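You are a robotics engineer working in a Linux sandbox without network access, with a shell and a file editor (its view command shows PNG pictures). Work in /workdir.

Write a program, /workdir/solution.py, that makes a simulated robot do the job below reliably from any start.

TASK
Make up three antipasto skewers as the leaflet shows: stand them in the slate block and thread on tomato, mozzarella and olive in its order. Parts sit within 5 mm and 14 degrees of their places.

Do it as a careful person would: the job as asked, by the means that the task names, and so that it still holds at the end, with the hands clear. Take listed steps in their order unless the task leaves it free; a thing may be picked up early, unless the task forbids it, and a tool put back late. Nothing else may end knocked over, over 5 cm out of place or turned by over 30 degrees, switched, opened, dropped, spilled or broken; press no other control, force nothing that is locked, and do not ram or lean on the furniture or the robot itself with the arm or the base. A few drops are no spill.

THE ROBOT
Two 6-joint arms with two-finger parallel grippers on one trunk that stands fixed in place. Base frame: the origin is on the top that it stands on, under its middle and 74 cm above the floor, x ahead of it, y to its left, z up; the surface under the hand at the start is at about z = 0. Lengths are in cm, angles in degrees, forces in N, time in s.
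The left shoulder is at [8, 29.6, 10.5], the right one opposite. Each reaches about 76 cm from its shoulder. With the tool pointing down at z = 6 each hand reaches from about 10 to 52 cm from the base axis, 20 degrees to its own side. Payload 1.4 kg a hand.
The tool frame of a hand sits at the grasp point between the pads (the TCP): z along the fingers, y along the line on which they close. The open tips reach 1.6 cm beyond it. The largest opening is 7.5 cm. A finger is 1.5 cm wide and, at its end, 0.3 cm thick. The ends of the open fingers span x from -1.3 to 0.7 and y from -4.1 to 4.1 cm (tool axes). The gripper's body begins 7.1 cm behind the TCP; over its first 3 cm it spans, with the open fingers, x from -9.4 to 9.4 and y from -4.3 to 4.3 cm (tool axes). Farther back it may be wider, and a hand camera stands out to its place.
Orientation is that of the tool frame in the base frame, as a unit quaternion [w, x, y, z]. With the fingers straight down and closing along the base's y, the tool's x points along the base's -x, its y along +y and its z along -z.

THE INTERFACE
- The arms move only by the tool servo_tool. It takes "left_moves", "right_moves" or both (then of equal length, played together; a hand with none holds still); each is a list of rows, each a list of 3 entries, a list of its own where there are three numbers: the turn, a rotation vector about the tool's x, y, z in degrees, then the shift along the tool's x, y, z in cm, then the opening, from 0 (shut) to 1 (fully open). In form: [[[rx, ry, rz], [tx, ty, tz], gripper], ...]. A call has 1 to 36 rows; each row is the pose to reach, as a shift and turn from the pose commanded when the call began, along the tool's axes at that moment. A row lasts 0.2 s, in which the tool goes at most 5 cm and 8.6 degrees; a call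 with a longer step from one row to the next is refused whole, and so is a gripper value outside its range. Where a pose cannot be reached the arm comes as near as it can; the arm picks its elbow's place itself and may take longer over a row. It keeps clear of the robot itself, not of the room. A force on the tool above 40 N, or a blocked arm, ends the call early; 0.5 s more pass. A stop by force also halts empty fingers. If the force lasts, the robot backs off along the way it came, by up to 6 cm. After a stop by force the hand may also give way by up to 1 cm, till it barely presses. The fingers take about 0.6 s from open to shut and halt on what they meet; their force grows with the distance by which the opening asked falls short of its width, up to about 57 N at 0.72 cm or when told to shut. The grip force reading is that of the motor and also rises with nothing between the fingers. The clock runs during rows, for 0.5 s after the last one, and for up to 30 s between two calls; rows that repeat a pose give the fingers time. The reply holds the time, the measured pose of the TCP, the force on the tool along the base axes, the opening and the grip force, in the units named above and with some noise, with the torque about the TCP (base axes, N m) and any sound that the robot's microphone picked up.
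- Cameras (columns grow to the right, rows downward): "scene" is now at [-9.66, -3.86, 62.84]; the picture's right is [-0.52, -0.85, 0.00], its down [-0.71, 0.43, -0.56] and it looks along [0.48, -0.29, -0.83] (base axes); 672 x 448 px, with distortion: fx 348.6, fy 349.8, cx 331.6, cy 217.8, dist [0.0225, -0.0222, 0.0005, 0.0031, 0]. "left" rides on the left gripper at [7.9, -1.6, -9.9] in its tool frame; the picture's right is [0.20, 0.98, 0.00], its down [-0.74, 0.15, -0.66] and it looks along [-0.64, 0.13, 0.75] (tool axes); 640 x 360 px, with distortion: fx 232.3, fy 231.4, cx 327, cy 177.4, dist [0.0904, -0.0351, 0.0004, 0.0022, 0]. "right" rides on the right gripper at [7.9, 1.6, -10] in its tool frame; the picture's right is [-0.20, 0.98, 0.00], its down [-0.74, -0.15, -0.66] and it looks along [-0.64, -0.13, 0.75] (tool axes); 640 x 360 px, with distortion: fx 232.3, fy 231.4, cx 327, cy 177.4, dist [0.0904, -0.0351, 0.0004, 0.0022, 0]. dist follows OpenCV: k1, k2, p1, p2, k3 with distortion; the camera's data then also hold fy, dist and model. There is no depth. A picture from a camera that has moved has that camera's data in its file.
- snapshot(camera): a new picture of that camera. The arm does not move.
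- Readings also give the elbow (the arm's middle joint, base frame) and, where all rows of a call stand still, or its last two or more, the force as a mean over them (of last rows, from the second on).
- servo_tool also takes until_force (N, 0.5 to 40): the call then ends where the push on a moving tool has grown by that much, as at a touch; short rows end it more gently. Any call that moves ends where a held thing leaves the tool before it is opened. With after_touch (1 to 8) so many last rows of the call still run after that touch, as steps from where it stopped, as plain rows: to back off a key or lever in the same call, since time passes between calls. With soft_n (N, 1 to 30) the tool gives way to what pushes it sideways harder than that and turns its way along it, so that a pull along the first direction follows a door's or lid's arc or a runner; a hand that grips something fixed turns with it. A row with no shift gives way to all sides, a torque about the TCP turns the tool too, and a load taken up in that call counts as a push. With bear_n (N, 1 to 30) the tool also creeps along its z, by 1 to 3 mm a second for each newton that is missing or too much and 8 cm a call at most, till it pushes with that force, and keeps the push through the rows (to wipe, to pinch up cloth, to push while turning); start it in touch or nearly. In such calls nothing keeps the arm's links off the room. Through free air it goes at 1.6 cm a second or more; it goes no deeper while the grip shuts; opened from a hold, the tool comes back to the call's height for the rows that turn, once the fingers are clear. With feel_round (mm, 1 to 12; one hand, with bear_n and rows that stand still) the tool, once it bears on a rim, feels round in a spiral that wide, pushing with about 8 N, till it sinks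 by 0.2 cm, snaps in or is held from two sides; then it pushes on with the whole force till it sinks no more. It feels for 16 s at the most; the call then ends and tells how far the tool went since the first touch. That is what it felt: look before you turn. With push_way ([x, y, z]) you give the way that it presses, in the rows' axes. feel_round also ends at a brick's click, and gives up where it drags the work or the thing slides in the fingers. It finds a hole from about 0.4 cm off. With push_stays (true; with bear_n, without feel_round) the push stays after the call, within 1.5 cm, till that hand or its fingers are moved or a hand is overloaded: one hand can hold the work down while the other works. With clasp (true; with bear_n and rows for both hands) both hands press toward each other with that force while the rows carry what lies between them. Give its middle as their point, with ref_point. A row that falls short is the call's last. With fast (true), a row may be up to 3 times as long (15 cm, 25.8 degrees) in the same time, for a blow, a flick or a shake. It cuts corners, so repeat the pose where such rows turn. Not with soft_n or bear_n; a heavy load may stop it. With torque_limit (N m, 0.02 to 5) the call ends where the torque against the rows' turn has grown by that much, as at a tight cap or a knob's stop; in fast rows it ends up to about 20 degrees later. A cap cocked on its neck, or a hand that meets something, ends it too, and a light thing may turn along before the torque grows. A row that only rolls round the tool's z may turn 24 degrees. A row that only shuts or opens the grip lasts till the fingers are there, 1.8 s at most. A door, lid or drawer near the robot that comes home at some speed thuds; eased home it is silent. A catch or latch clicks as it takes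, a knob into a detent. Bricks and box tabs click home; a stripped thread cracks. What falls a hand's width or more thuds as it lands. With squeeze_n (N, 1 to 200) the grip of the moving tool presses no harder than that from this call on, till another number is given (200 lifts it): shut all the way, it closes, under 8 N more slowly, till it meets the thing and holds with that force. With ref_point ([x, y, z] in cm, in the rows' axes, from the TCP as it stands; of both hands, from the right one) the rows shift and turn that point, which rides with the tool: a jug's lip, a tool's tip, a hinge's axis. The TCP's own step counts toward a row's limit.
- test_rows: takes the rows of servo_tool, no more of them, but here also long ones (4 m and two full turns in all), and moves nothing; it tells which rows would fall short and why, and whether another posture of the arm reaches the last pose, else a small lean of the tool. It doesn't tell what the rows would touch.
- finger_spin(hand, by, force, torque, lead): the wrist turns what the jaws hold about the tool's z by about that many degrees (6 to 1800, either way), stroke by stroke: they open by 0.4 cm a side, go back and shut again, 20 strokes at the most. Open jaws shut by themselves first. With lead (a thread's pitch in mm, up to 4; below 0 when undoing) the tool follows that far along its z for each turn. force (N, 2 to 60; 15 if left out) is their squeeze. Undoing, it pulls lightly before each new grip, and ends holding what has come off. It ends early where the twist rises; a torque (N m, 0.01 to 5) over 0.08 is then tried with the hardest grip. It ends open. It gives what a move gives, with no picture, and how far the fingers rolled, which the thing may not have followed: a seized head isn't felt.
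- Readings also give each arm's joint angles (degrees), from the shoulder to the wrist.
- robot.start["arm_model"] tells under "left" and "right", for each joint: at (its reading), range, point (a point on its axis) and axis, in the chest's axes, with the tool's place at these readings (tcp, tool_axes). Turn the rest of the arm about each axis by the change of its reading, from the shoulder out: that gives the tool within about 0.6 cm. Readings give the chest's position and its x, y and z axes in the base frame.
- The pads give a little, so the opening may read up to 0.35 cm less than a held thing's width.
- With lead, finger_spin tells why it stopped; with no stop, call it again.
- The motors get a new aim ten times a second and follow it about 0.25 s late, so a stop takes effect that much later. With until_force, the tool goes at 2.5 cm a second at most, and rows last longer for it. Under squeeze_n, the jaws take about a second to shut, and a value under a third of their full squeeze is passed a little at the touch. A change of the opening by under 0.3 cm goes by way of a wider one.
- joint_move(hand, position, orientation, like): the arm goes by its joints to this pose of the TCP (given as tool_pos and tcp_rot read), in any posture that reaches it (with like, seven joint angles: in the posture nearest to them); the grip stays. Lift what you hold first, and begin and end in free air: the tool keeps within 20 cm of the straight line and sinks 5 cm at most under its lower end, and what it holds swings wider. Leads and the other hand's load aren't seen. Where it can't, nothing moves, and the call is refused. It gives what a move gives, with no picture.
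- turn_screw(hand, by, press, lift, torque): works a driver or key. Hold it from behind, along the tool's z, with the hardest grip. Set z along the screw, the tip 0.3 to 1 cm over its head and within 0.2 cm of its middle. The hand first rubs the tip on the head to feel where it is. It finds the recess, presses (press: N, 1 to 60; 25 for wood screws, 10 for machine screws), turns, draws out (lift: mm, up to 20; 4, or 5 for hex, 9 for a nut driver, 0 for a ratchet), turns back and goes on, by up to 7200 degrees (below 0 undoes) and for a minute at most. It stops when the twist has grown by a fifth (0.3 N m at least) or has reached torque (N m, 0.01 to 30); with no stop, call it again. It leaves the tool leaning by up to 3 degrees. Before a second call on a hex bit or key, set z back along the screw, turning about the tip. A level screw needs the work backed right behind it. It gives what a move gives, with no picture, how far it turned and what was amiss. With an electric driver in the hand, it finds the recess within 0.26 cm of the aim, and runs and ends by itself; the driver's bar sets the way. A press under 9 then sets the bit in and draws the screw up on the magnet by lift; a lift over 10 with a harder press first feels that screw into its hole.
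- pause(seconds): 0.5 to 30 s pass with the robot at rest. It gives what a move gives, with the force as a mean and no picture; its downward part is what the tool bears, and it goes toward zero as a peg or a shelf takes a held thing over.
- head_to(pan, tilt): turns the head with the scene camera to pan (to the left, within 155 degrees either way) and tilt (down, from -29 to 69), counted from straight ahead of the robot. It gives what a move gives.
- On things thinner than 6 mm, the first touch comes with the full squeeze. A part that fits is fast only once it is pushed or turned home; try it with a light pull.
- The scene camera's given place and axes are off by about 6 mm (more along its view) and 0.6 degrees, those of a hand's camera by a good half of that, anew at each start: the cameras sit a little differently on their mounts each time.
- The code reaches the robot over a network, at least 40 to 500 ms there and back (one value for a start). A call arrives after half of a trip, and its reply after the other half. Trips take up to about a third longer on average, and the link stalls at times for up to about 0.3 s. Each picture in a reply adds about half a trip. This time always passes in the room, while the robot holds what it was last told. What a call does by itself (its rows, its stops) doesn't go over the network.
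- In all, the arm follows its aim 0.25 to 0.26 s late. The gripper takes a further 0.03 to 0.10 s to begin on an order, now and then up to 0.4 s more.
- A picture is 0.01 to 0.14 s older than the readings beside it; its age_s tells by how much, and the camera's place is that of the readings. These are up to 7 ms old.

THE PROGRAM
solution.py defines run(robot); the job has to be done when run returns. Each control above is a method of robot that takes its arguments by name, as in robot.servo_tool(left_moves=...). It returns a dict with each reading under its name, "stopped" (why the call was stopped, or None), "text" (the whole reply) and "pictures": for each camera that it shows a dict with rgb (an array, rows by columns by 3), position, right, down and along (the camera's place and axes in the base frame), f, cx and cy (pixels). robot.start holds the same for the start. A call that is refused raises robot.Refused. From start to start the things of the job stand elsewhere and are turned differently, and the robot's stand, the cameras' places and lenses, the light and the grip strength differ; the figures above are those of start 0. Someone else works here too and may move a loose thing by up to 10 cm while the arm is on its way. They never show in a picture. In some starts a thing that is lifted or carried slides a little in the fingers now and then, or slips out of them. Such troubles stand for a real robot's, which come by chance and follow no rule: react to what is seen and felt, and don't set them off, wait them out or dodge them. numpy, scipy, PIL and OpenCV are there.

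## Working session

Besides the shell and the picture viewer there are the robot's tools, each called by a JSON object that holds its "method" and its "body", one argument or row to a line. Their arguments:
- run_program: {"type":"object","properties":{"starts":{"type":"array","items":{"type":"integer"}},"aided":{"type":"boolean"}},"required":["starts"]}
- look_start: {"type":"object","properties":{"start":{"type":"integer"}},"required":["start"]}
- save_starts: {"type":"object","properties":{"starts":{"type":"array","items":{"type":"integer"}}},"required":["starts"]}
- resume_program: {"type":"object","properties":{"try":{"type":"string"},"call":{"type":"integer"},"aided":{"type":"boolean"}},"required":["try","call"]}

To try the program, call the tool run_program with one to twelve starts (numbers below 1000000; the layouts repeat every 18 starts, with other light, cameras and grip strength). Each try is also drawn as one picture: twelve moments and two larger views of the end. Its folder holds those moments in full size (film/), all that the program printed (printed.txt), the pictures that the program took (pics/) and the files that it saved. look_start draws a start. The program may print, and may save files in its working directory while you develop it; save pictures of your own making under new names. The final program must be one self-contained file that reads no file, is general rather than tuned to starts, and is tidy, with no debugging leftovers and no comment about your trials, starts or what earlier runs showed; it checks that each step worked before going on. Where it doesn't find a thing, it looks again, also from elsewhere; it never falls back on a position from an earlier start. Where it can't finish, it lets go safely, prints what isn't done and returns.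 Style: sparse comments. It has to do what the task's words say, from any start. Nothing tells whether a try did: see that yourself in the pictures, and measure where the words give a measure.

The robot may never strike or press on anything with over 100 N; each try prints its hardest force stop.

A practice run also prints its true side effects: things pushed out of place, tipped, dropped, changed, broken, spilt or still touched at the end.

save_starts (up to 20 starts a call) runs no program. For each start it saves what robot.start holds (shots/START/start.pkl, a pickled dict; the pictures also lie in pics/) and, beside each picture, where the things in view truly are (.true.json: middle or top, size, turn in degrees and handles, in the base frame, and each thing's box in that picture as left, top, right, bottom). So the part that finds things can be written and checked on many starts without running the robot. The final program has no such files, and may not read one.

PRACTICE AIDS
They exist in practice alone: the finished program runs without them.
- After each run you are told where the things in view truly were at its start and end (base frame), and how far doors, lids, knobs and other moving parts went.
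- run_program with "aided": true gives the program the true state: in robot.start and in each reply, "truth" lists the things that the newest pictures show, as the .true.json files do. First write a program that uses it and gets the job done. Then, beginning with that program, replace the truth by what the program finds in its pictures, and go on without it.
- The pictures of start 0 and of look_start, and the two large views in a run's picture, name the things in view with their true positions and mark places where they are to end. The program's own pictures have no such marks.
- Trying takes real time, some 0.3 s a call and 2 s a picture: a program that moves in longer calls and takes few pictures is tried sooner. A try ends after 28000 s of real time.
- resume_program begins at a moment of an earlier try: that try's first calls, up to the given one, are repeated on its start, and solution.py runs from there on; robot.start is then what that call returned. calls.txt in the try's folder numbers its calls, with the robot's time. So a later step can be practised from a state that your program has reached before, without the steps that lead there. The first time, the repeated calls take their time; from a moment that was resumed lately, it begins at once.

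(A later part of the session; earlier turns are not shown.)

{"method": "run_program", "body": {
  "starts": [217,218,219,220,221,222,223,224,225,226,227,228]
}}

```text
start 217: the program ran to its end; ended at 521 s after 342 calls; force stops 0; side effects: none; picture: runs/046_start217/film.png
truly, at the start (base frame, cm): cherry tomato middle [43.7, 7.2, 1.3], turned -178.0 degrees; mozzarella ball middle [18.9, 3.1, 2.5], turned -138.0 degrees; pitted olive middle [38.0, -15.9, 1.4], turned -58.0 degrees; pitted olive middle [18.9, -34.4, 1.4], turned 25.0 degrees; mozzarella ball middle [17.4, 16.0, 1.3], turned -111.0 degrees; cherry tomato middle [37.0, 14.9, 1.3], turned -90.0 degrees; buffet skewer middle [26.5, -53.5, 7.3], turned -90.0 degrees; cherry tomato middle [43.2, 2.4, 1.3], turned 93.0 degrees; mozzarella ball middle [17.9, -11.0, 1.3], turned -95.0 degrees; pitted olive middle [29.6, 6.2, 2.6], turned -113.0 degrees; leaflet middle [54.4, -22.4, 13.3], turned -90.0 degrees; slate block middle [26.5, -25.0, 1.4], turned -90.0 degrees; green olives jar middle [69.5, 30.0, 8.0], turned -83.0 degrees; mozzarella tub middle [68.7, 15.0, 3.8], turned -99.0 degrees; beech board middle [21.3, 2.2, 0.6], turned -94.0 degrees
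truly, at the end (base frame, cm): buffet skewer middle [26.5, -32.5, 7.7], turned -65.0 degrees; cherry tomato middle [26.5, -32.3, 5.9], turned 130.0 degrees; mozzarella ball middle [26.4, -24.9, 8.6], turned 169.0 degrees; pitted olive middle [26.5, -25.0, 6.0], turned -39.0 degrees; buffet skewer middle [26.5, -25.0, 7.7], turned -36.0 degrees; pitted olive middle [26.6, -17.4, 11.1], turned 115.0 degrees; mozzarella ball middle [26.6, -32.4, 8.5], turned 164.0 degrees; cherry tomato middle [26.5, -25.0, 11.1], turned -133.0 degrees; buffet skewer middle [26.5, -17.5, 7.7], turned -9.0 degrees; cherry tomato middle [26.4, -17.5, 5.9], turned 84.0 degrees; mozzarella ball middle [26.6, -17.4, 8.5], turned -126.0 degrees; pitted olive middle [26.4, -32.4, 11.1], turned -177.0 degrees; slate block middle [26.5, -25.0, 1.4], turned -90.0 degrees; beech board middle [21.3, 2.2, 0.6], turned -94.0 degrees; leaflet middle [54.4, -22.4, 13.3], turned -90.0 degrees
All three skewers are made up.

start 218: the program ran to its end; ended at 557 s after 359 calls; force stops 0; side effects: none; picture: runs/046_start218/film.png
truly, at the start (base frame, cm): cherry tomato middle [42.3, -13.9, 1.3], turned 142.0 degrees; mozzarella ball middle [13.2, 3.5, 1.3], turned 167.0 degrees; pitted olive middle [19.1, -11.9, 2.6], turned 40.0 degrees; buffet skewer middle [52.7, -43.5, 7.3], turned -45.0 degrees; pitted olive middle [35.9, -10.7, 1.1], turned 156.0 degrees; mozzarella ball middle [10.2, -16.7, 1.3], turned -103.0 degrees; cherry tomato middle [32.2, -1.6, 1.3], turned -136.0 degrees; buffet skewer middle [56.6, -47.4, 7.3], turned -45.0 degrees; cherry tomato middle [29.1, 3.3, 1.3], turned -138.0 degrees; mozzarella ball middle [18.4, -23.1, 1.3], turned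 -180.0 degrees; pitted olive middle [4.7, -12.4, 1.4], turned -178.0 degrees; mozzarella tub middle [38.0, 30.9, 3.8], turned -54.0 degrees; slate block middle [36.4, -27.2, 1.4], turned -45.0 degrees; green olives jar middle [27.9, 42.1, 8.0], turned -38.0 degrees; beech board middle [21.2, -8.5, 0.6], turned -45.0 degrees; leaflet middle [65.1, -7.5, 13.3], turned -56.0 degrees
truly, at the end (base frame, cm): buffet skewer middle [41.7, -32.5, 7.7], turned -37.0 degrees; cherry tomato middle [41.7, -32.6, 5.9], turned 109.0 degrees; mozzarella ball middle [41.8, -32.5, 8.5], turned 85.0 degrees; pitted olive middle [41.7, -32.5, 11.1], turned -6.0 degrees; buffet skewer middle [36.4, -27.2, 7.7], turned -24.0 degrees; pitted olive middle [36.4, -27.1, 6.0], turned -107.0 degrees; mozzarella ball middle [36.5, -27.1, 8.6], turned -120.0 degrees; cherry tomato middle [31.1, -21.7, 5.9], turned -166.0 degrees; buffet skewer middle [31.1, -21.9, 7.7], turned -8.0 degrees; cherry tomato middle [36.3, -27.1, 11.1], turned 169.0 degrees; mozzarella ball middle [31.3, -21.8, 8.5], turned -150.0 degrees; pitted olive middle [31.3, -21.8, 11.1], turned 128.0 degrees; green olives jar middle [27.9, 42.1, 8.0], turned -38.0 degrees; mozzarella tub middle [38.0, 30.9, 3.8], turned -54.0 degrees; slate block middle [36.4, -27.2, 1.4], turned -45.0 degrees; beech board middle [21.2, -8.9, 0.6], turned -44.0 degrees
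All three skewers are made up.

start 219: the program ran to its end; ended at 546 s after 335 calls; force stops 0; side effects: none; picture: runs/046_start219/film.png
truly, at the start (base frame, cm): cherry tomato middle [14.6, -19.2, 1.3], turned -92.0 degrees; mozzarella ball middle [46.7, -21.8, 1.3], turned 133.0 degrees; pitted olive middle [17.2, -11.4, 2.6], turned 82.0 degrees; pitted olive middle [20.7, -15.2, 2.6], turned 149.0 degrees; mozzarella ball middle [41.1, -18.5, 1.3], turned -92.0 degrees; cherry tomato middle [10.3, 0.0, 1.3], turned 34.0 degrees; buffet skewer middle [56.6, -47.4, 7.3], turned -45.0 degrees; cherry tomato middle [28.5, -3.1, 2.5], turned -32.0 degrees; mozzarella ball middle [25.7, -27.4, 1.3], turned -147.0 degrees; pitted olive middle [36.1, -12.8, 1.4], turned -71.0 degrees; slate block middle [36.4, -27.2, 1.4], turned -45.0 degrees; mozzarella tub middle [38.0, 30.9, 3.8], turned -54.0 degrees; green olives jar middle [27.9, 42.1, 8.0], turned -38.0 degrees; leaflet middle [52.3, -1.2, 13.3], turned -39.0 degrees; beech board middle [21.5, -7.9, 0.6], turned -49.0 degrees
truly, at the end (base frame, cm): buffet skewer middle [41.8, -32.5, 7.7], turned -37.0 degrees; cherry tomato middle [41.8, -32.5, 5.9], turned -108.0 degrees; mozzarella ball middle [36.5, -27.2, 8.6], turned 147.0 degrees; pitted olive middle [41.7, -32.6, 11.1], turned 28.0 degrees; buffet skewer middle [36.4, -27.2, 7.7], turned -24.0 degrees; pitted olive middle [31.1, -21.8, 11.1], turned 130.0 degrees; mozzarella ball middle [41.9, -32.5, 8.5], turned -106.0 degrees; cherry tomato middle [36.6, -27.2, 11.1], turned -116.0 degrees; buffet skewer middle [31.2, -21.9, 7.7], turned -8.0 degrees; cherry tomato middle [31.3, -21.9, 5.9], turned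 -62.0 degrees; mozzarella ball middle [31.3, -21.9, 8.5], turned -179.0 degrees; pitted olive middle [36.4, -27.2, 6.0], turned -97.0 degrees; green olives jar middle [27.9, 42.1, 8.0], turned -38.0 degrees; mozzarella tub middle [38.0, 30.9, 3.8], turned -54.0 degrees; slate block middle [36.4, -27.2, 1.4], turned -45.0 degrees
All three skewers are made up.

start 220: the program ran to its end; ended at 653 s after 385 calls; force stops 0; side effects: none; picture: runs/046_start220/film.png
truly, at the start (base frame, cm): cherry tomato middle [34.6, -18.0, 1.3], turned 1.0 degrees; mozzarella ball middle [42.1, -20.9, 1.3], turned -112.0 degrees; pitted olive middle [14.4, -8.0, 1.4], turned -103.0 degrees; pitted olive middle [13.4, -30.7, 1.4], turned -33.0 degrees; mozzarella ball middle [17.3, 4.2, 2.5], turned -6.0 degrees; cherry tomato middle [23.6, 13.7, 1.3], turned -104.0 degrees; buffet skewer middle [26.5, -53.5, 7.3], turned -90.0 degrees; cherry tomato middle [42.7, 10.8, 1.3], turned -47.0 degrees; mozzarella ball middle [11.5, -0.1, 1.3], turned 53.0 degrees; pitted olive middle [19.6, -35.0, 1.4], turned 102.0 degrees; slate block middle [26.5, -25.0, 1.4], turned -90.0 degrees; leaflet middle [60.5, -21.3, 13.3], turned -78.0 degrees; green olives jar middle [69.5, 30.0, 8.0], turned -83.0 degrees; mozzarella tub middle [68.7, 15.0, 3.8], turned -99.0 degrees; beech board middle [23.2, -0.8, 0.6], turned -78.0 degrees
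truly, at the end (base frame, cm): buffet skewer middle [26.5, -32.5, 7.7], turned -66.0 degrees; cherry tomato middle [26.4, -17.4, 5.9], turned 10.0 degrees; mozzarella ball middle [26.6, -24.8, 8.6], turned -111.0 degrees; pitted olive middle [26.6, -24.9, 6.0], turned -100.0 degrees; buffet skewer middle [26.5, -25.0, 7.7], turned -35.0 degrees; pitted olive middle [26.5, -17.4, 11.1], turned 17.0 degrees; mozzarella ball middle [26.5, -32.4, 8.5], turned -85.0 degrees; cherry tomato middle [26.5, -32.4, 5.9], turned 171.0 degrees; buffet skewer middle [26.5, -17.5, 7.7], turned -10.0 degrees; cherry tomato middle [26.4, -24.9, 11.1], turned -83.0 degrees; mozzarella ball middle [26.6, -17.3, 8.5], turned -94.0 degrees; pitted olive middle [26.6, -32.4, 11.1], turned 65.0 degrees; slate block middle [26.5, -25.0, 1.4], turned -90.0 degrees; beech board middle [23.2, -0.8, 0.6], turned -78.0 degrees
All three skewers are made up.

start 221: the program ran to its end; ended at 745 s after 410 calls; force stops 0; side effects: none; picture: runs/046_start221/film.png
truly, at the start (base frame, cm): buffet skewer middle [24.0, 14.8, 7.3], turned -135.0 degrees; cherry tomato middle [63.8, 42.2, 1.3], turned -72.0 degrees; mozzarella ball middle [49.6, 41.4, 2.5], turned -11.0 degrees; pitted olive middle [38.5, 12.0, 1.4], turned 97.0 degrees; buffet skewer middle [20.2, 11.0, 7.3], turned -135.0 degrees; pitted olive middle [35.3, 15.6, 1.4], turned 0.0 degrees; mozzarella ball middle [29.3, 38.6, 1.3], turned 132.0 degrees; cherry tomato middle [72.5, 40.7, 1.3], turned -31.0 degrees; buffet skewer middle [16.3, 7.1, 7.3], turned -135.0 degrees; cherry tomato middle [50.4, 30.1, 1.3], turned -73.0 degrees; mozzarella ball middle [44.8, 49.5, 2.5], turned -137.0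 degrees; pitted olive middle [62.2, 30.1, 1.4], turned 156.0 degrees; balsamic bottle middle [25.4, -42.4, 11.8], turned -132.0 degrees; slate block middle [36.4, 27.2, 1.4], turned -135.0 degrees; beech board middle [50.8, 48.0, 0.6], turned -137.0 degrees; leaflet middle [55.3, -1.6, 13.3], turned -136.0 degrees
truly, at the end (base frame, cm): buffet skewer middle [31.2, 21.9, 7.7], turned -113.0 degrees; cherry tomato middle [41.7, 32.5, 5.9], turned -109.0 degrees; mozzarella ball middle [31.1, 22.0, 8.5], turned -41.0 degrees; pitted olive middle [36.5, 27.3, 6.0], turned 121.0 degrees; buffet skewer middle [36.4, 27.3, 7.7], turned -87.0 degrees; pitted olive middle [31.2, 21.9, 11.1], turned 6.0 degrees; mozzarella ball middle [41.8, 32.7, 8.5], turned 116.0 degrees; cherry tomato middle [36.5, 27.3, 11.1], turned -45.0 degrees; buffet skewer middle [41.7, 32.6, 7.7], turned -64.0 degrees; cherry tomato middle [31.3, 22.0, 5.9], turned -112.0 degrees; mozzarella ball middle [36.4, 27.2, 8.6], turned -163.0 degrees; pitted olive middle [41.8, 32.7, 11.1], turned 160.0 degrees; balsamic bottle middle [25.4, -42.4, 11.8], turned -132.0 degrees; slate block middle [36.4, 27.2, 1.4], turned -135.0 degrees; beech board middle [50.8, 48.0, 0.6], turned -137.0 degrees
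All three skewers are made up.

start 222: the program ran to its end; ended at 487 s after 341 calls; force stops 0; side effects: none; picture: runs/046_start222/film.png
truly, at the start (base frame, cm): buffet skewer middle [24.0, 14.8, 7.3], turned -135.0 degrees; cherry tomato middle [52.1, 41.6, 2.5], turned -104.0 degrees; mozzarella ball middle [65.7, 38.3, 1.3], turned -56.0 degrees; pitted olive middle [45.6, 18.7, 1.4], turned -101.0 degrees; buffet skewer middle [20.2, 11.0, 7.3], turned -135.0 degrees; pitted olive middle [33.3, 9.1, 1.4], turned -138.0 degrees; mozzarella ball middle [40.3, 15.6, 1.3], turned 73.0 degrees; cherry tomato middle [52.2, 29.4, 1.3], turned 115.0 degrees; buffet skewer middle [16.3, 7.1, 7.3], turned -135.0 degrees; cherry tomato middle [36.2, 46.1, 1.3], turned 53.0 degrees; mozzarella ball middle [41.6, 21.7, 1.3], turned 60.0 degrees; pitted olive middle [40.1, 42.9, 1.4], turned 82.0 degrees; balsamic bottle middle [25.4, -42.4, 11.8], turned -132.0 degrees; leaflet middle [60.6, 5.9, 13.3], turned -130.0 degrees; beech board middle [54.4, 47.2, 0.6], turned -126.0 degrees; slate block middle [36.4, 27.2, 1.4], turned -135.0 degrees
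truly, at the end (base frame, cm): buffet skewer middle [41.8, 32.6, 7.7], turned -91.0 degrees; cherry tomato middle [31.2, 21.9, 5.9], turned -135.0 degrees; mozzarella ball middle [41.9, 32.6, 8.5], turned -90.0 degrees; pitted olive middle [41.9, 32.5, 11.1], turned -91.0 degrees; buffet skewer middle [31.1, 22.0, 7.7], turned -100.0 degrees; pitted olive middle [36.5, 27.3, 6.0], turned -106.0 degrees; mozzarella ball middle [31.2, 22.0, 8.5], turned 78.0 degrees; cherry tomato middle [36.5, 27.2, 11.1], turned 108.0 degrees; buffet skewer middle [36.4, 27.2, 7.7], turned -73.0 degrees; cherry tomato middle [41.7, 32.6, 5.9], turned 28.0 degrees; mozzarella ball middle [36.5, 27.3, 8.6], turned 78.0 degrees; pitted olive middle [31.3, 21.9, 11.1], turned 45.0 degrees; balsamic bottle middle [25.4, -42.4, 11.8], turned -132.0 degrees; slate block middle [36.4, 27.2, 1.4], turned -135.0 degrees
All three skewers are made up.

start 223: the program ran to its end; ended at 550 s after 345 calls; force stops 0; side effects: none; picture: runs/046_start223/film.png
truly, at the start (base frame, cm): buffet skewer middle [14.8, -17.0, 7.3], turned 135.0 degrees; cherry tomato middle [39.5, -26.5, 1.3], turned 52.0 degrees; mozzarella ball middle [20.6, -47.4, 1.3], turned 157.0 degrees; pitted olive middle [31.0, -16.1, 1.4], turned -123.0 degrees; buffet skewer middle [11.0, -13.1, 7.3], turned 135.0 degrees; pitted olive middle [31.7, -21.2, 1.4], turned 120.0 degrees; mozzarella ball middle [51.4, -44.6, 2.5], turned -118.0 degrees; cherry tomato middle [52.3, -57.9, 1.3], turned 155.0 degrees; buffet skewer middle [7.1, -9.2, 7.3], turned 135.0 degrees; cherry tomato middle [42.9, -32.8, 1.3], turned -176.0 degrees; mozzarella ball middle [32.0, -58.6, 1.3], turned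 69.0 degrees; pitted olive middle [31.9, -51.9, 1.4], turned 30.0 degrees; leaflet middle [-0.2, -51.1, 13.3], turned 138.0 degrees; mozzarella tub middle [25.7, -87.5, 3.8], turned 126.0 degrees; beech board middle [42.4, -48.1, 0.6], turned 135.0 degrees; slate block middle [27.2, -29.3, 1.4], turned 135.0 degrees
truly, at the end (base frame, cm): buffet skewer middle [22.0, -24.0, 7.7], turned 100.0 degrees; cherry tomato middle [22.1, -24.0, 5.9], turned 57.0 degrees; mozzarella ball middle [22.0, -24.0, 8.5], turned -156.0 degrees; pitted olive middle [27.1, -29.4, 6.0], turned -152.0 degrees; buffet skewer middle [27.2, -29.3, 7.7], turned 72.0 degrees; pitted olive middle [32.7, -34.7, 11.1], turned 109.0 degrees; mozzarella ball middle [32.6, -34.6, 8.5], turned -111.0 degrees; cherry tomato middle [32.7, -34.6, 5.9], turned 176.0 degrees; cherry tomato middle [27.3, -29.2, 11.1], turned -131.0 degrees; mozzarella ball middle [27.2, -29.3, 8.6], turned 116.0 degrees; pitted olive middle [21.9, -24.2, 11.1], turned 159.0 degrees; leaflet middle [-0.2, -51.1, 13.3], turned 138.0 degrees; slate block middle [27.2, -29.3, 1.4], turned 135.0 degrees; beech board middle [42.4, -48.1, 0.6], turned 135.0 degrees
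All three skewers are made up.

start 224: the program ran to its end; ended at 509 s after 358 calls; force stops 0; side effects: none; picture: runs/046_start224/film.png
truly, at the start (base frame, cm): cherry tomato middle [42.4, -16.3, 1.3], turned -103.0 degrees; mozzarella ball middle [14.5, -7.2, 2.5], turned 116.0 degrees; pitted olive middle [38.9, -10.7, 1.4], turned 51.0 degrees; pitted olive middle [17.7, -25.6, 1.4], turned -49.0 degrees; mozzarella ball middle [38.3, -3.9, 1.3], turned -123.0 degrees; cherry tomato middle [16.5, -14.7, 2.5], turned 6.0 degrees; buffet skewer middle [56.6, -47.4, 7.3], turned -45.0 degrees; cherry tomato middle [28.0, 4.8, 1.3], turned 155.0 degrees; mozzarella ball middle [16.5, 4.7, 1.3], turned 83.0 degrees; pitted olive middle [24.0, -28.4, 1.4], turned 152.0 degrees; mozzarella tub middle [38.0, 30.9, 3.8], turned -54.0 degrees; slate block middle [36.4, -27.2, 1.4], turned -45.0 degrees; green olives jar middle [27.9, 42.1, 8.0], turned -38.0 degrees; beech board middle [22.4, -8.5, 0.6], turned -50.0 degrees; leaflet middle [69.2, -13.0, 13.3], turned -26.0 degrees
truly, at the end (base frame, cm): buffet skewer middle [41.7, -32.5, 7.7], turned -37.0 degrees; cherry tomato middle [31.0, -21.9, 5.9], turned -95.0 degrees; mozzarella ball middle [31.2, -21.9, 8.5], turned 66.0 degrees; pitted olive middle [36.5, -27.2, 6.0], turned 28.0 degrees; buffet skewer middle [36.4, -27.2, 7.7], turned -24.0 degrees; pitted olive middle [31.2, -21.8, 11.1], turned 40.0 degrees; mozzarella ball middle [41.8, -32.4, 8.5], turned -164.0 degrees; cherry tomato middle [36.5, -27.2, 11.1], turned -21.0 degrees; buffet skewer middle [31.1, -21.9, 7.7], turned -8.0 degrees; cherry tomato middle [41.8, -32.5, 5.9], turned 99.0 degrees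; mozzarella ball middle [36.6, -27.2, 8.6], turned 16.0 degrees; pitted olive middle [41.8, -32.6, 11.1], turned 164.0 degrees; green olives jar middle [27.9, 42.1, 8.0], turned -38.0 degrees; mozzarella tub middle [38.0, 30.9, 3.8], turned -54.0 degrees; slate block middle [36.4, -27.2, 1.4], turned -45.0 degrees
All three skewers are made up.

start 225: the program ran to its end; ended at 599 s after 364 calls; force stops 0; side effects: none; picture: runs/046_start225/film.png
truly, at the start (base frame, cm): cherry tomato middle [31.8, -5.3, 1.3], turned 117.0 degrees; mozzarella ball middle [48.1, -22.1, 1.3], turned 170.0 degrees; pitted olive middle [26.0, -32.2, 1.4], turned -151.0 degrees; pitted olive middle [37.5, -39.0, 1.4], turned -94.0 degrees; mozzarella ball middle [34.2, -35.5, 1.3], turned -144.0 degrees; cherry tomato middle [13.6, -2.5, 1.3], turned 22.0 degrees; buffet skewer middle [56.6, -47.4, 7.3], turned -45.0 degrees; cherry tomato middle [38.7, -13.9, 1.3], turned 11.0 degrees; mozzarella ball middle [11.0, -17.5, 1.3], turned -83.0 degrees; pitted olive middle [28.5, 1.5, 1.4], turned 102.0 degrees; slate block middle [36.4, -27.2, 1.4], turned -45.0 degrees; mozzarella tub middle [38.0, 30.9, 3.8], turned -54.0 degrees; green olives jar middle [27.9, 42.1, 8.0], turned -38.0 degrees; leaflet middle [54.6, -5.8, 13.3], turned -45.0 degrees; beech board middle [21.3, -9.6, 0.6], turned -46.0 degrees
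truly, at the end (base frame, cm): buffet skewer middle [41.7, -32.5, 7.7], turned -37.0 degrees; cherry tomato middle [41.9, -32.5, 5.9], turned 69.0 degrees; mozzarella ball middle [41.8, -32.3, 8.5], turned 154.0 degrees; pitted olive middle [31.2, -21.8, 11.1], turned -116.0 degrees; buffet skewer middle [36.4, -27.2, 7.7], turned -24.0 degrees; pitted olive middle [41.8, -32.5, 11.1], turned -81.0 degrees; mozzarella ball middle [36.6, -27.1, 8.6], turned -156.0 degrees; cherry tomato middle [36.5, -27.1, 11.1], turned -108.0 degrees; buffet skewer middle [31.1, -21.9, 7.7], turned -17.0 degrees; cherry tomato middle [31.2, -21.7, 5.9], turned 2.0 degrees; mozzarella ball middle [31.3, -22.0, 8.5], turned -94.0 degrees; pitted olive middle [36.5, -27.2, 6.0], turned 53.0 degrees; green olives jar middle [27.9, 42.1, 8.0], turned -38.0 degrees; mozzarella tub middle [38.0, 30.9, 3.8], turned -54.0 degrees; slate block middle [36.4, -27.2, 1.4], turned -45.0 degrees
All three skewers are made up.

start 226: the program ran to its end; ended at 590 s after 373 calls; force stops 0; side effects: none; picture: runs/046_start226/film.png
truly, at the start (base frame, cm): cherry tomato middle [38.0, -14.3, 1.3], turned -101.0 degrees; mozzarella ball middle [4.6, -12.9, 1.3], turned -35.0 degrees; pitted olive middle [12.8, -20.7, 1.4], turned 179.0 degrees; pitted olive middle [31.3, -0.9, 1.4], turned -65.0 degrees; mozzarella ball middle [10.7, 0.1, 1.3], turned 22.0 degrees; cherry tomato middle [37.0, -5.2, 1.3], turned 99.0 degrees; buffet skewer middle [56.6, -47.4, 7.3], turned -45.0 degrees; cherry tomato middle [20.7, -20.5, 2.5], turned 24.0 degrees; mozzarella ball middle [29.5, -10.1, 2.5], turned 121.0 degrees; pitted olive middle [27.4, -33.3, 1.4],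 turned 67.0 degrees; mozzarella tub middle [38.0, 30.9, 3.8], turned -54.0 degrees; slate block middle [36.4, -27.2, 1.4], turned -45.0 degrees; green olives jar middle [27.9, 42.1, 8.0], turned -38.0 degrees; beech board middle [21.1, -10.3, 0.6], turned -49.0 degrees; leaflet middle [55.4, 2.2, 13.3], turned -36.0 degrees
truly, at the end (base frame, cm): buffet skewer middle [41.8, -32.5, 7.7], turned -36.0 degrees; cherry tomato middle [41.9, -32.5, 5.9], turned -131.0 degrees; mozzarella ball middle [36.6, -27.1, 8.6], turned -95.0 degrees; pitted olive middle [31.1, -22.0, 11.1], turned -179.0 degrees; buffet skewer middle [36.5, -27.2, 7.7], turned -24.0 degrees; pitted olive middle [36.5, -27.2, 6.0], turned -106.0 degrees; mozzarella ball middle [31.2, -21.8, 8.5], turned -139.0 degrees; cherry tomato middle [31.3, -21.9, 5.9], turned 80.0 degrees; buffet skewer middle [31.2, -21.9, 7.7], turned -7.0 degrees; cherry tomato middle [36.4, -27.1, 11.1], turned 27.0 degrees; mozzarella ball middle [41.8, -32.5, 8.5], turned 75.0 degrees; pitted olive middle [41.9, -32.4, 11.1], turned 71.0 degrees; green olives jar middle [27.9, 42.1, 8.0], turned -38.0 degrees; mozzarella tub middle [38.0, 30.9, 3.8], turned -54.0 degrees; slate block middle [36.4, -27.2, 1.4], turned -45.0 degrees; beech board middle [21.1, -10.3, 0.6], turned -49.0 degrees
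All three skewers are made up.

start 227: the program ran to its end; ended at 722 s after 370 calls; force stops 0; side effects: none; picture: runs/046_start227/film.png
truly, at the start (base frame, cm): buffet skewer middle [45.3, -36.1, 7.3], turned -45.0 degrees; cherry tomato middle [19.2, -25.5, 1.3], turned 134.0 degrees; mozzarella ball middle [8.1, 4.7, 1.3], turned -6.0 degrees; pitted olive middle [25.8, -32.9, 1.4], turned -31.0 degrees; pitted olive middle [24.4, 0.9, 2.6], turned -179.0 degrees; mozzarella ball middle [12.9, -19.2, 1.3], turned 107.0 degrees; cherry tomato middle [27.7, 7.2, 1.3], turned -134.0 degrees; cherry tomato middle [32.3, -11.2, 1.3], turned -25.0 degrees; mozzarella ball middle [37.8, -15.3, 1.3], turned -51.0 degrees; pitted olive middle [39.0, -8.2, 1.4], turned 48.0 degrees; mozzarella tub middle [34.4, 34.4, 3.8], turned -54.0 degrees; slate block middle [32.9, -23.7, 1.4], turned -45.0 degrees; green olives jar middle [24.4, 45.6, 8.0], turned -38.0 degrees; leaflet middle [58.2, -7.3, 13.3], turned -41.0 degrees; beech board middle [18.9, -4.4, 0.6], turned -53.0 degrees
truly, at the end (base frame, cm): buffet skewer middle [38.2, -29.0, 7.7], turned -34.0 degrees; cherry tomato middle [32.9, -23.6, 11.1], turned 170.0 degrees; mozzarella ball middle [27.8, -18.3, 8.5], turned -164.0 degrees; pitted olive middle [38.2, -29.0, 11.1], turned -2.0 degrees; buffet skewer middle [32.9, -23.7, 7.7], turned -18.0 degrees; pitted olive middle [33.0, -23.7, 6.0], turned 133.0 degrees; mozzarella ball middle [32.9, -23.7, 8.6], turned 102.0 degrees; cherry tomato middle [27.5, -18.4, 5.9], turned -166.0 degrees; buffet skewer middle [27.6, -18.4, 7.7], turned 0.0 degrees; cherry tomato middle [38.2, -28.9, 5.9], turned -59.0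 degrees; mozzarella ball middle [38.3, -28.9, 8.5], turned -94.0 degrees; pitted olive middle [27.6, -18.3, 11.1], turned 51.0 degrees; green olives jar middle [24.4, 45.6, 8.0], turned -38.0 degrees; mozzarella tub middle [34.4, 34.4, 3.8], turned -54.0 degrees; slate block middle [32.9, -23.7, 1.4], turned -45.0 degrees; beech board middle [18.9, -4.4, 0.6], turned -53.0 degrees
All three skewers are made up.

start 228: the program ran to its end; ended at 725 s after 478 calls; force stops 0; side effects: none; picture: runs/046_start228/film.png
truly, at the start (base frame, cm): cherry tomato middle [41.1, -7.0, 1.3], turned 27.0 degrees; mozzarella ball middle [26.7, -30.5, 1.3], turned -131.0 degrees; pitted olive middle [34.7, -4.3, 1.4], turned -1.0 degrees; buffet skewer middle [52.7, -43.5, 7.3], turned -45.0 degrees; pitted olive middle [16.4, 2.3, 1.4], turned 177.0 degrees; mozzarella ball middle [10.3, -0.8, 1.3], turned -110.0 degrees; cherry tomato middle [18.8, -26.6, 1.3], turned -130.0 degrees; buffet skewer middle [56.6, -47.4, 7.3], turned -45.0 degrees; cherry tomato middle [9.6, -11.8, 1.4], turned 87.0 degrees; mozzarella ball middle [31.7, 1.4, 1.3], turned -136.0 degrees; pitted olive middle [49.6, -35.2, 1.4], turned -84.0 degrees; slate block middle [36.4, -27.2, 1.4], turned -45.0 degrees; mozzarella tub middle [38.0, 30.9, 3.8], turned -54.0 degrees; green olives jar middle [27.9, 42.1, 8.0], turned -38.0 degrees; beech board middle [21.2, -8.5, 0.6], turned -45.0 degrees; leaflet middle [65.8, -9.1, 13.3], turned -48.0 degrees
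truly, at the end (base frame, cm): buffet skewer middle [41.7, -32.5, 7.7], turned -36.0 degrees; cherry tomato middle [41.7, -32.4, 5.9], turned -10.0 degrees; mozzarella ball middle [36.5, -27.3, 8.6], turned -101.0 degrees; pitted olive middle [36.4, -27.2, 6.0], turned -48.0 degrees; buffet skewer middle [36.4, -27.2, 7.7], turned -23.0 degrees; pitted olive middle [41.8, -32.6, 11.1], turned 62.0 degrees; mozzarella ball middle [31.3, -21.8, 8.5], turned -152.0 degrees; cherry tomato middle [36.4, -27.2, 11.1], turned -101.0 degrees; buffet skewer middle [31.2, -21.9, 7.7], turned -8.0 degrees; cherry tomato middle [31.1, -21.9, 5.9], turned 55.0 degrees; mozzarella ball middle [41.9, -32.5, 8.5], turned 156.0 degrees; pitted olive middle [31.1, -21.8, 11.1], turned -119.0 degrees; green olives jar middle [27.9, 42.1, 8.0], turned -38.0 degrees; mozzarella tub middle [38.0, 30.9, 3.8], turned -54.0 degrees; slate block middle [36.4, -27.2, 1.4], turned -45.0 degrees; beech board middle [21.2, -8.5, 0.6], turned -45.0 degrees
All three skewers are made up.
```

```bash
cd /workdir; ls runs/045_start216 | head -20; ls runs/045_start216/film | head -20; tail -5 runs/045_start216/calls.txt | cut -c1-200; cat runs/045_start216/printed.txt
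```

```text
calls.txt
film
film.png
pics
printed.txt
solution.py
00_0s.png
01_19s.png
02_37s.png
03_79s.png
04_121s.png
05_171s.png
06_276s.png
07_354s.png
08_464s.png
09_543s.png
10_637s.png
11_702s.png
384 696.7 s servo_tool
385 697.0 s snapshot
386 700.0 s servo_tool
387 701.3 s head_to
388 701.7 s snapshot
All three skewers are made up.
```

```bash
cd /workdir && for d in runs/045_* runs/046_*; do echo $d head_to: $(grep head_to $d/calls.txt | awk '$1>22{printf "%s ",$1}') joint_move: $(grep joint_move $d/calls.txt | awk '{printf "%s ",$1}'); done; head -3 runs/046_start228/calls.txt; ls runs/046_start228/pics | head; grep -v "servo_tool$\|snapshot$\|head_to$\|joint_move$" runs/046_*/calls.txt | head
```

```text
runs/045_start216 head_to: 152 155 387 joint_move:
runs/046_start217 head_to: 341 joint_move: 104
runs/046_start218 head_to: 358 joint_move: 97 154
runs/046_start219 head_to: 334 joint_move: 104
runs/046_start220 head_to: 384 joint_move: 345
runs/046_start221 head_to: 196 199 409 joint_move: 77
runs/046_start222 head_to: 340 joint_move: 53
runs/046_start223 head_to: 344 joint_move:
runs/046_start224 head_to: 357 joint_move: 117
runs/046_start225 head_to: 363 joint_move: 109
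runs/046_start226 head_to: 372 joint_move: 57
runs/046_start227 head_to: 369 joint_move:
runs/046_start228 head_to: 339 342 477 joint_move: 64 86 157
1 1.5 s head_to
2 1.6 s snapshot
3 3.4 s head_to
000_left.json
000_left.png
000_right.json
000_right.png
000_scene.json
000_scene.png
002_scene.json
002_scene.png
004_scene.json
004_scene.png
runs/046_start217/calls.txt:23 37.3 s test_rows
runs/046_start217/calls.txt:26 42.4 s test_rows
runs/046_start217/calls.txt:29 47.1 s test_rows
runs/046_start217/calls.txt:32 51.8 s test_rows
runs/046_start217/calls.txt:35 59.9 s test_rows
runs/046_start217/calls.txt:44 69.7 s test_rows
runs/046_start217/calls.txt:53 83.7 s test_rows
runs/046_start217/calls.txt:62 93.5 s test_rows
runs/046_start217/calls.txt:74 112.6 s test_rows
runs/046_start217/calls.txt:83 123.4 s test_rows
```

View /workdir/runs/046_start228/film.png

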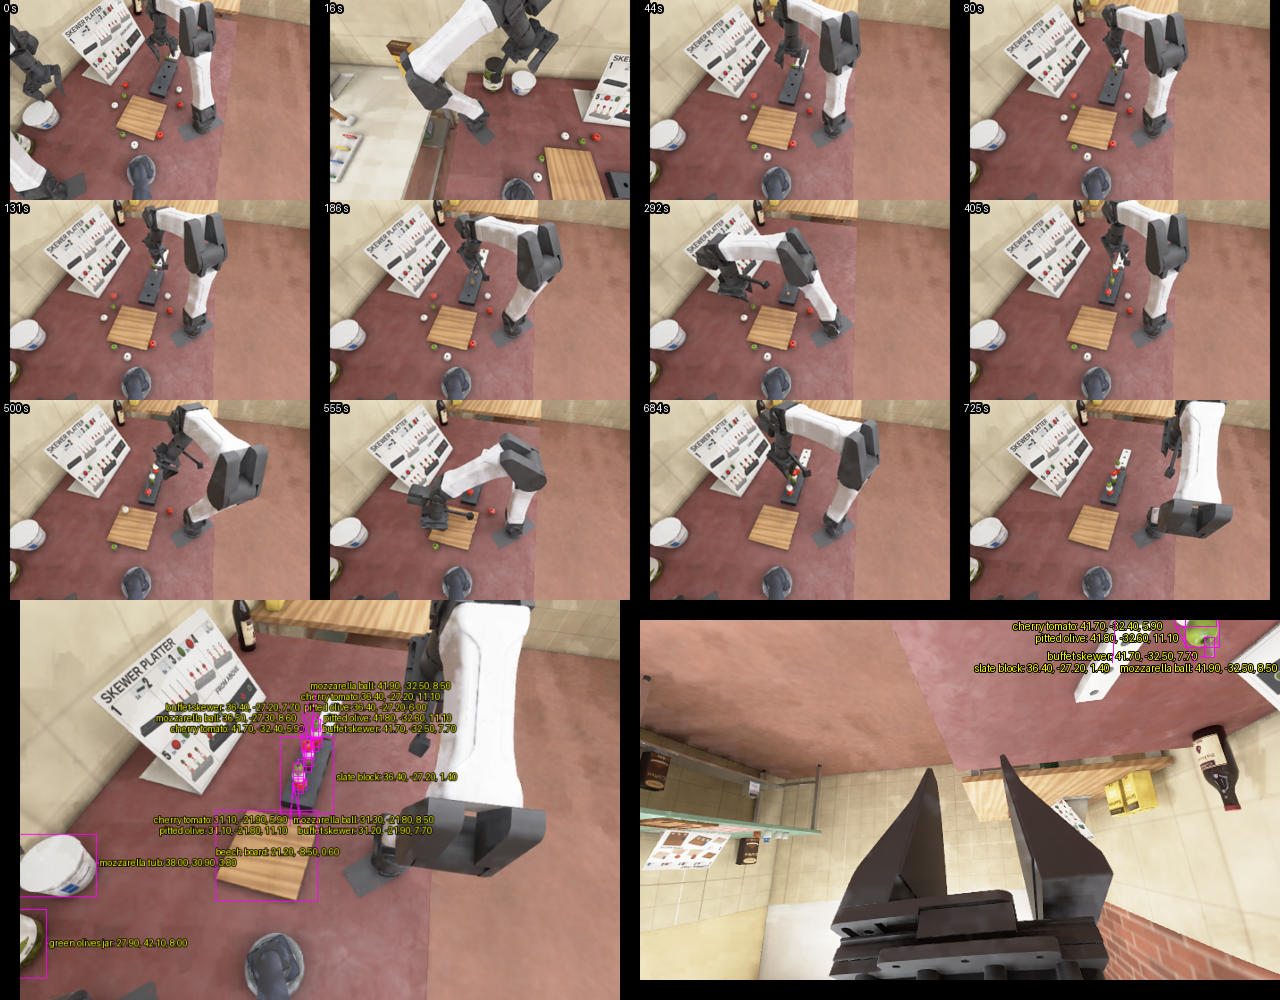

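```bash
cd /workdir && for d in runs/042_*; do echo $d joint_move: $(grep joint_move $d/calls.txt | awk '{printf "%s ",$1}') "|" $(grep " down True" $d/out.txt | cut -c1-45); done; sed -n '95,108p' runs/046_start217/calls.txt | tr '\n' ';'
```

```text
runs/042_start180 joint_move: 105 | 104 down True [0.02 0.01 0.13]
runs/042_start182 joint_move: 404 |
runs/042_start183 joint_move: 105 | 104 down True [-0.02 -0. 0.17]
runs/042_start184 joint_move: 337 344 |
runs/042_start185 joint_move: |
runs/042_start186 joint_move: 52 107 135 295 | 51 down True [-0.05 -0.01 0.11] 106 down True [-0.43 0.05 1.83] 134 down True [-0.19 -0. 1.61]
runs/042_start187 joint_move: 107 | 106 down True [-0.03 -0. 0.07]
runs/042_start190 joint_move: |
runs/042_start194 joint_move: 59 76 | 58 down True [-0.09 -0.03 1.6 ] 75 down True [-0.11 0.03 1.7 ]
runs/042_start197 joint_move: 83 269 | 82 down True [-0. 0.02 0.11]
95 144.0 s servo_tool;96 145.9 s servo_tool;97 146.0 s snapshot;98 148.0 s servo_tool;99 149.8 s servo_tool;100 151.6 s servo_tool;101 151.7 s snapshot;102 154.5 s servo_tool;103 154.6 s snapshot;104 155.7 s joint_move;105 156.9 s servo_tool;106 158.5 s servo_tool;107 158.6 s snapshot;108 162.3 s test_rows;
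```

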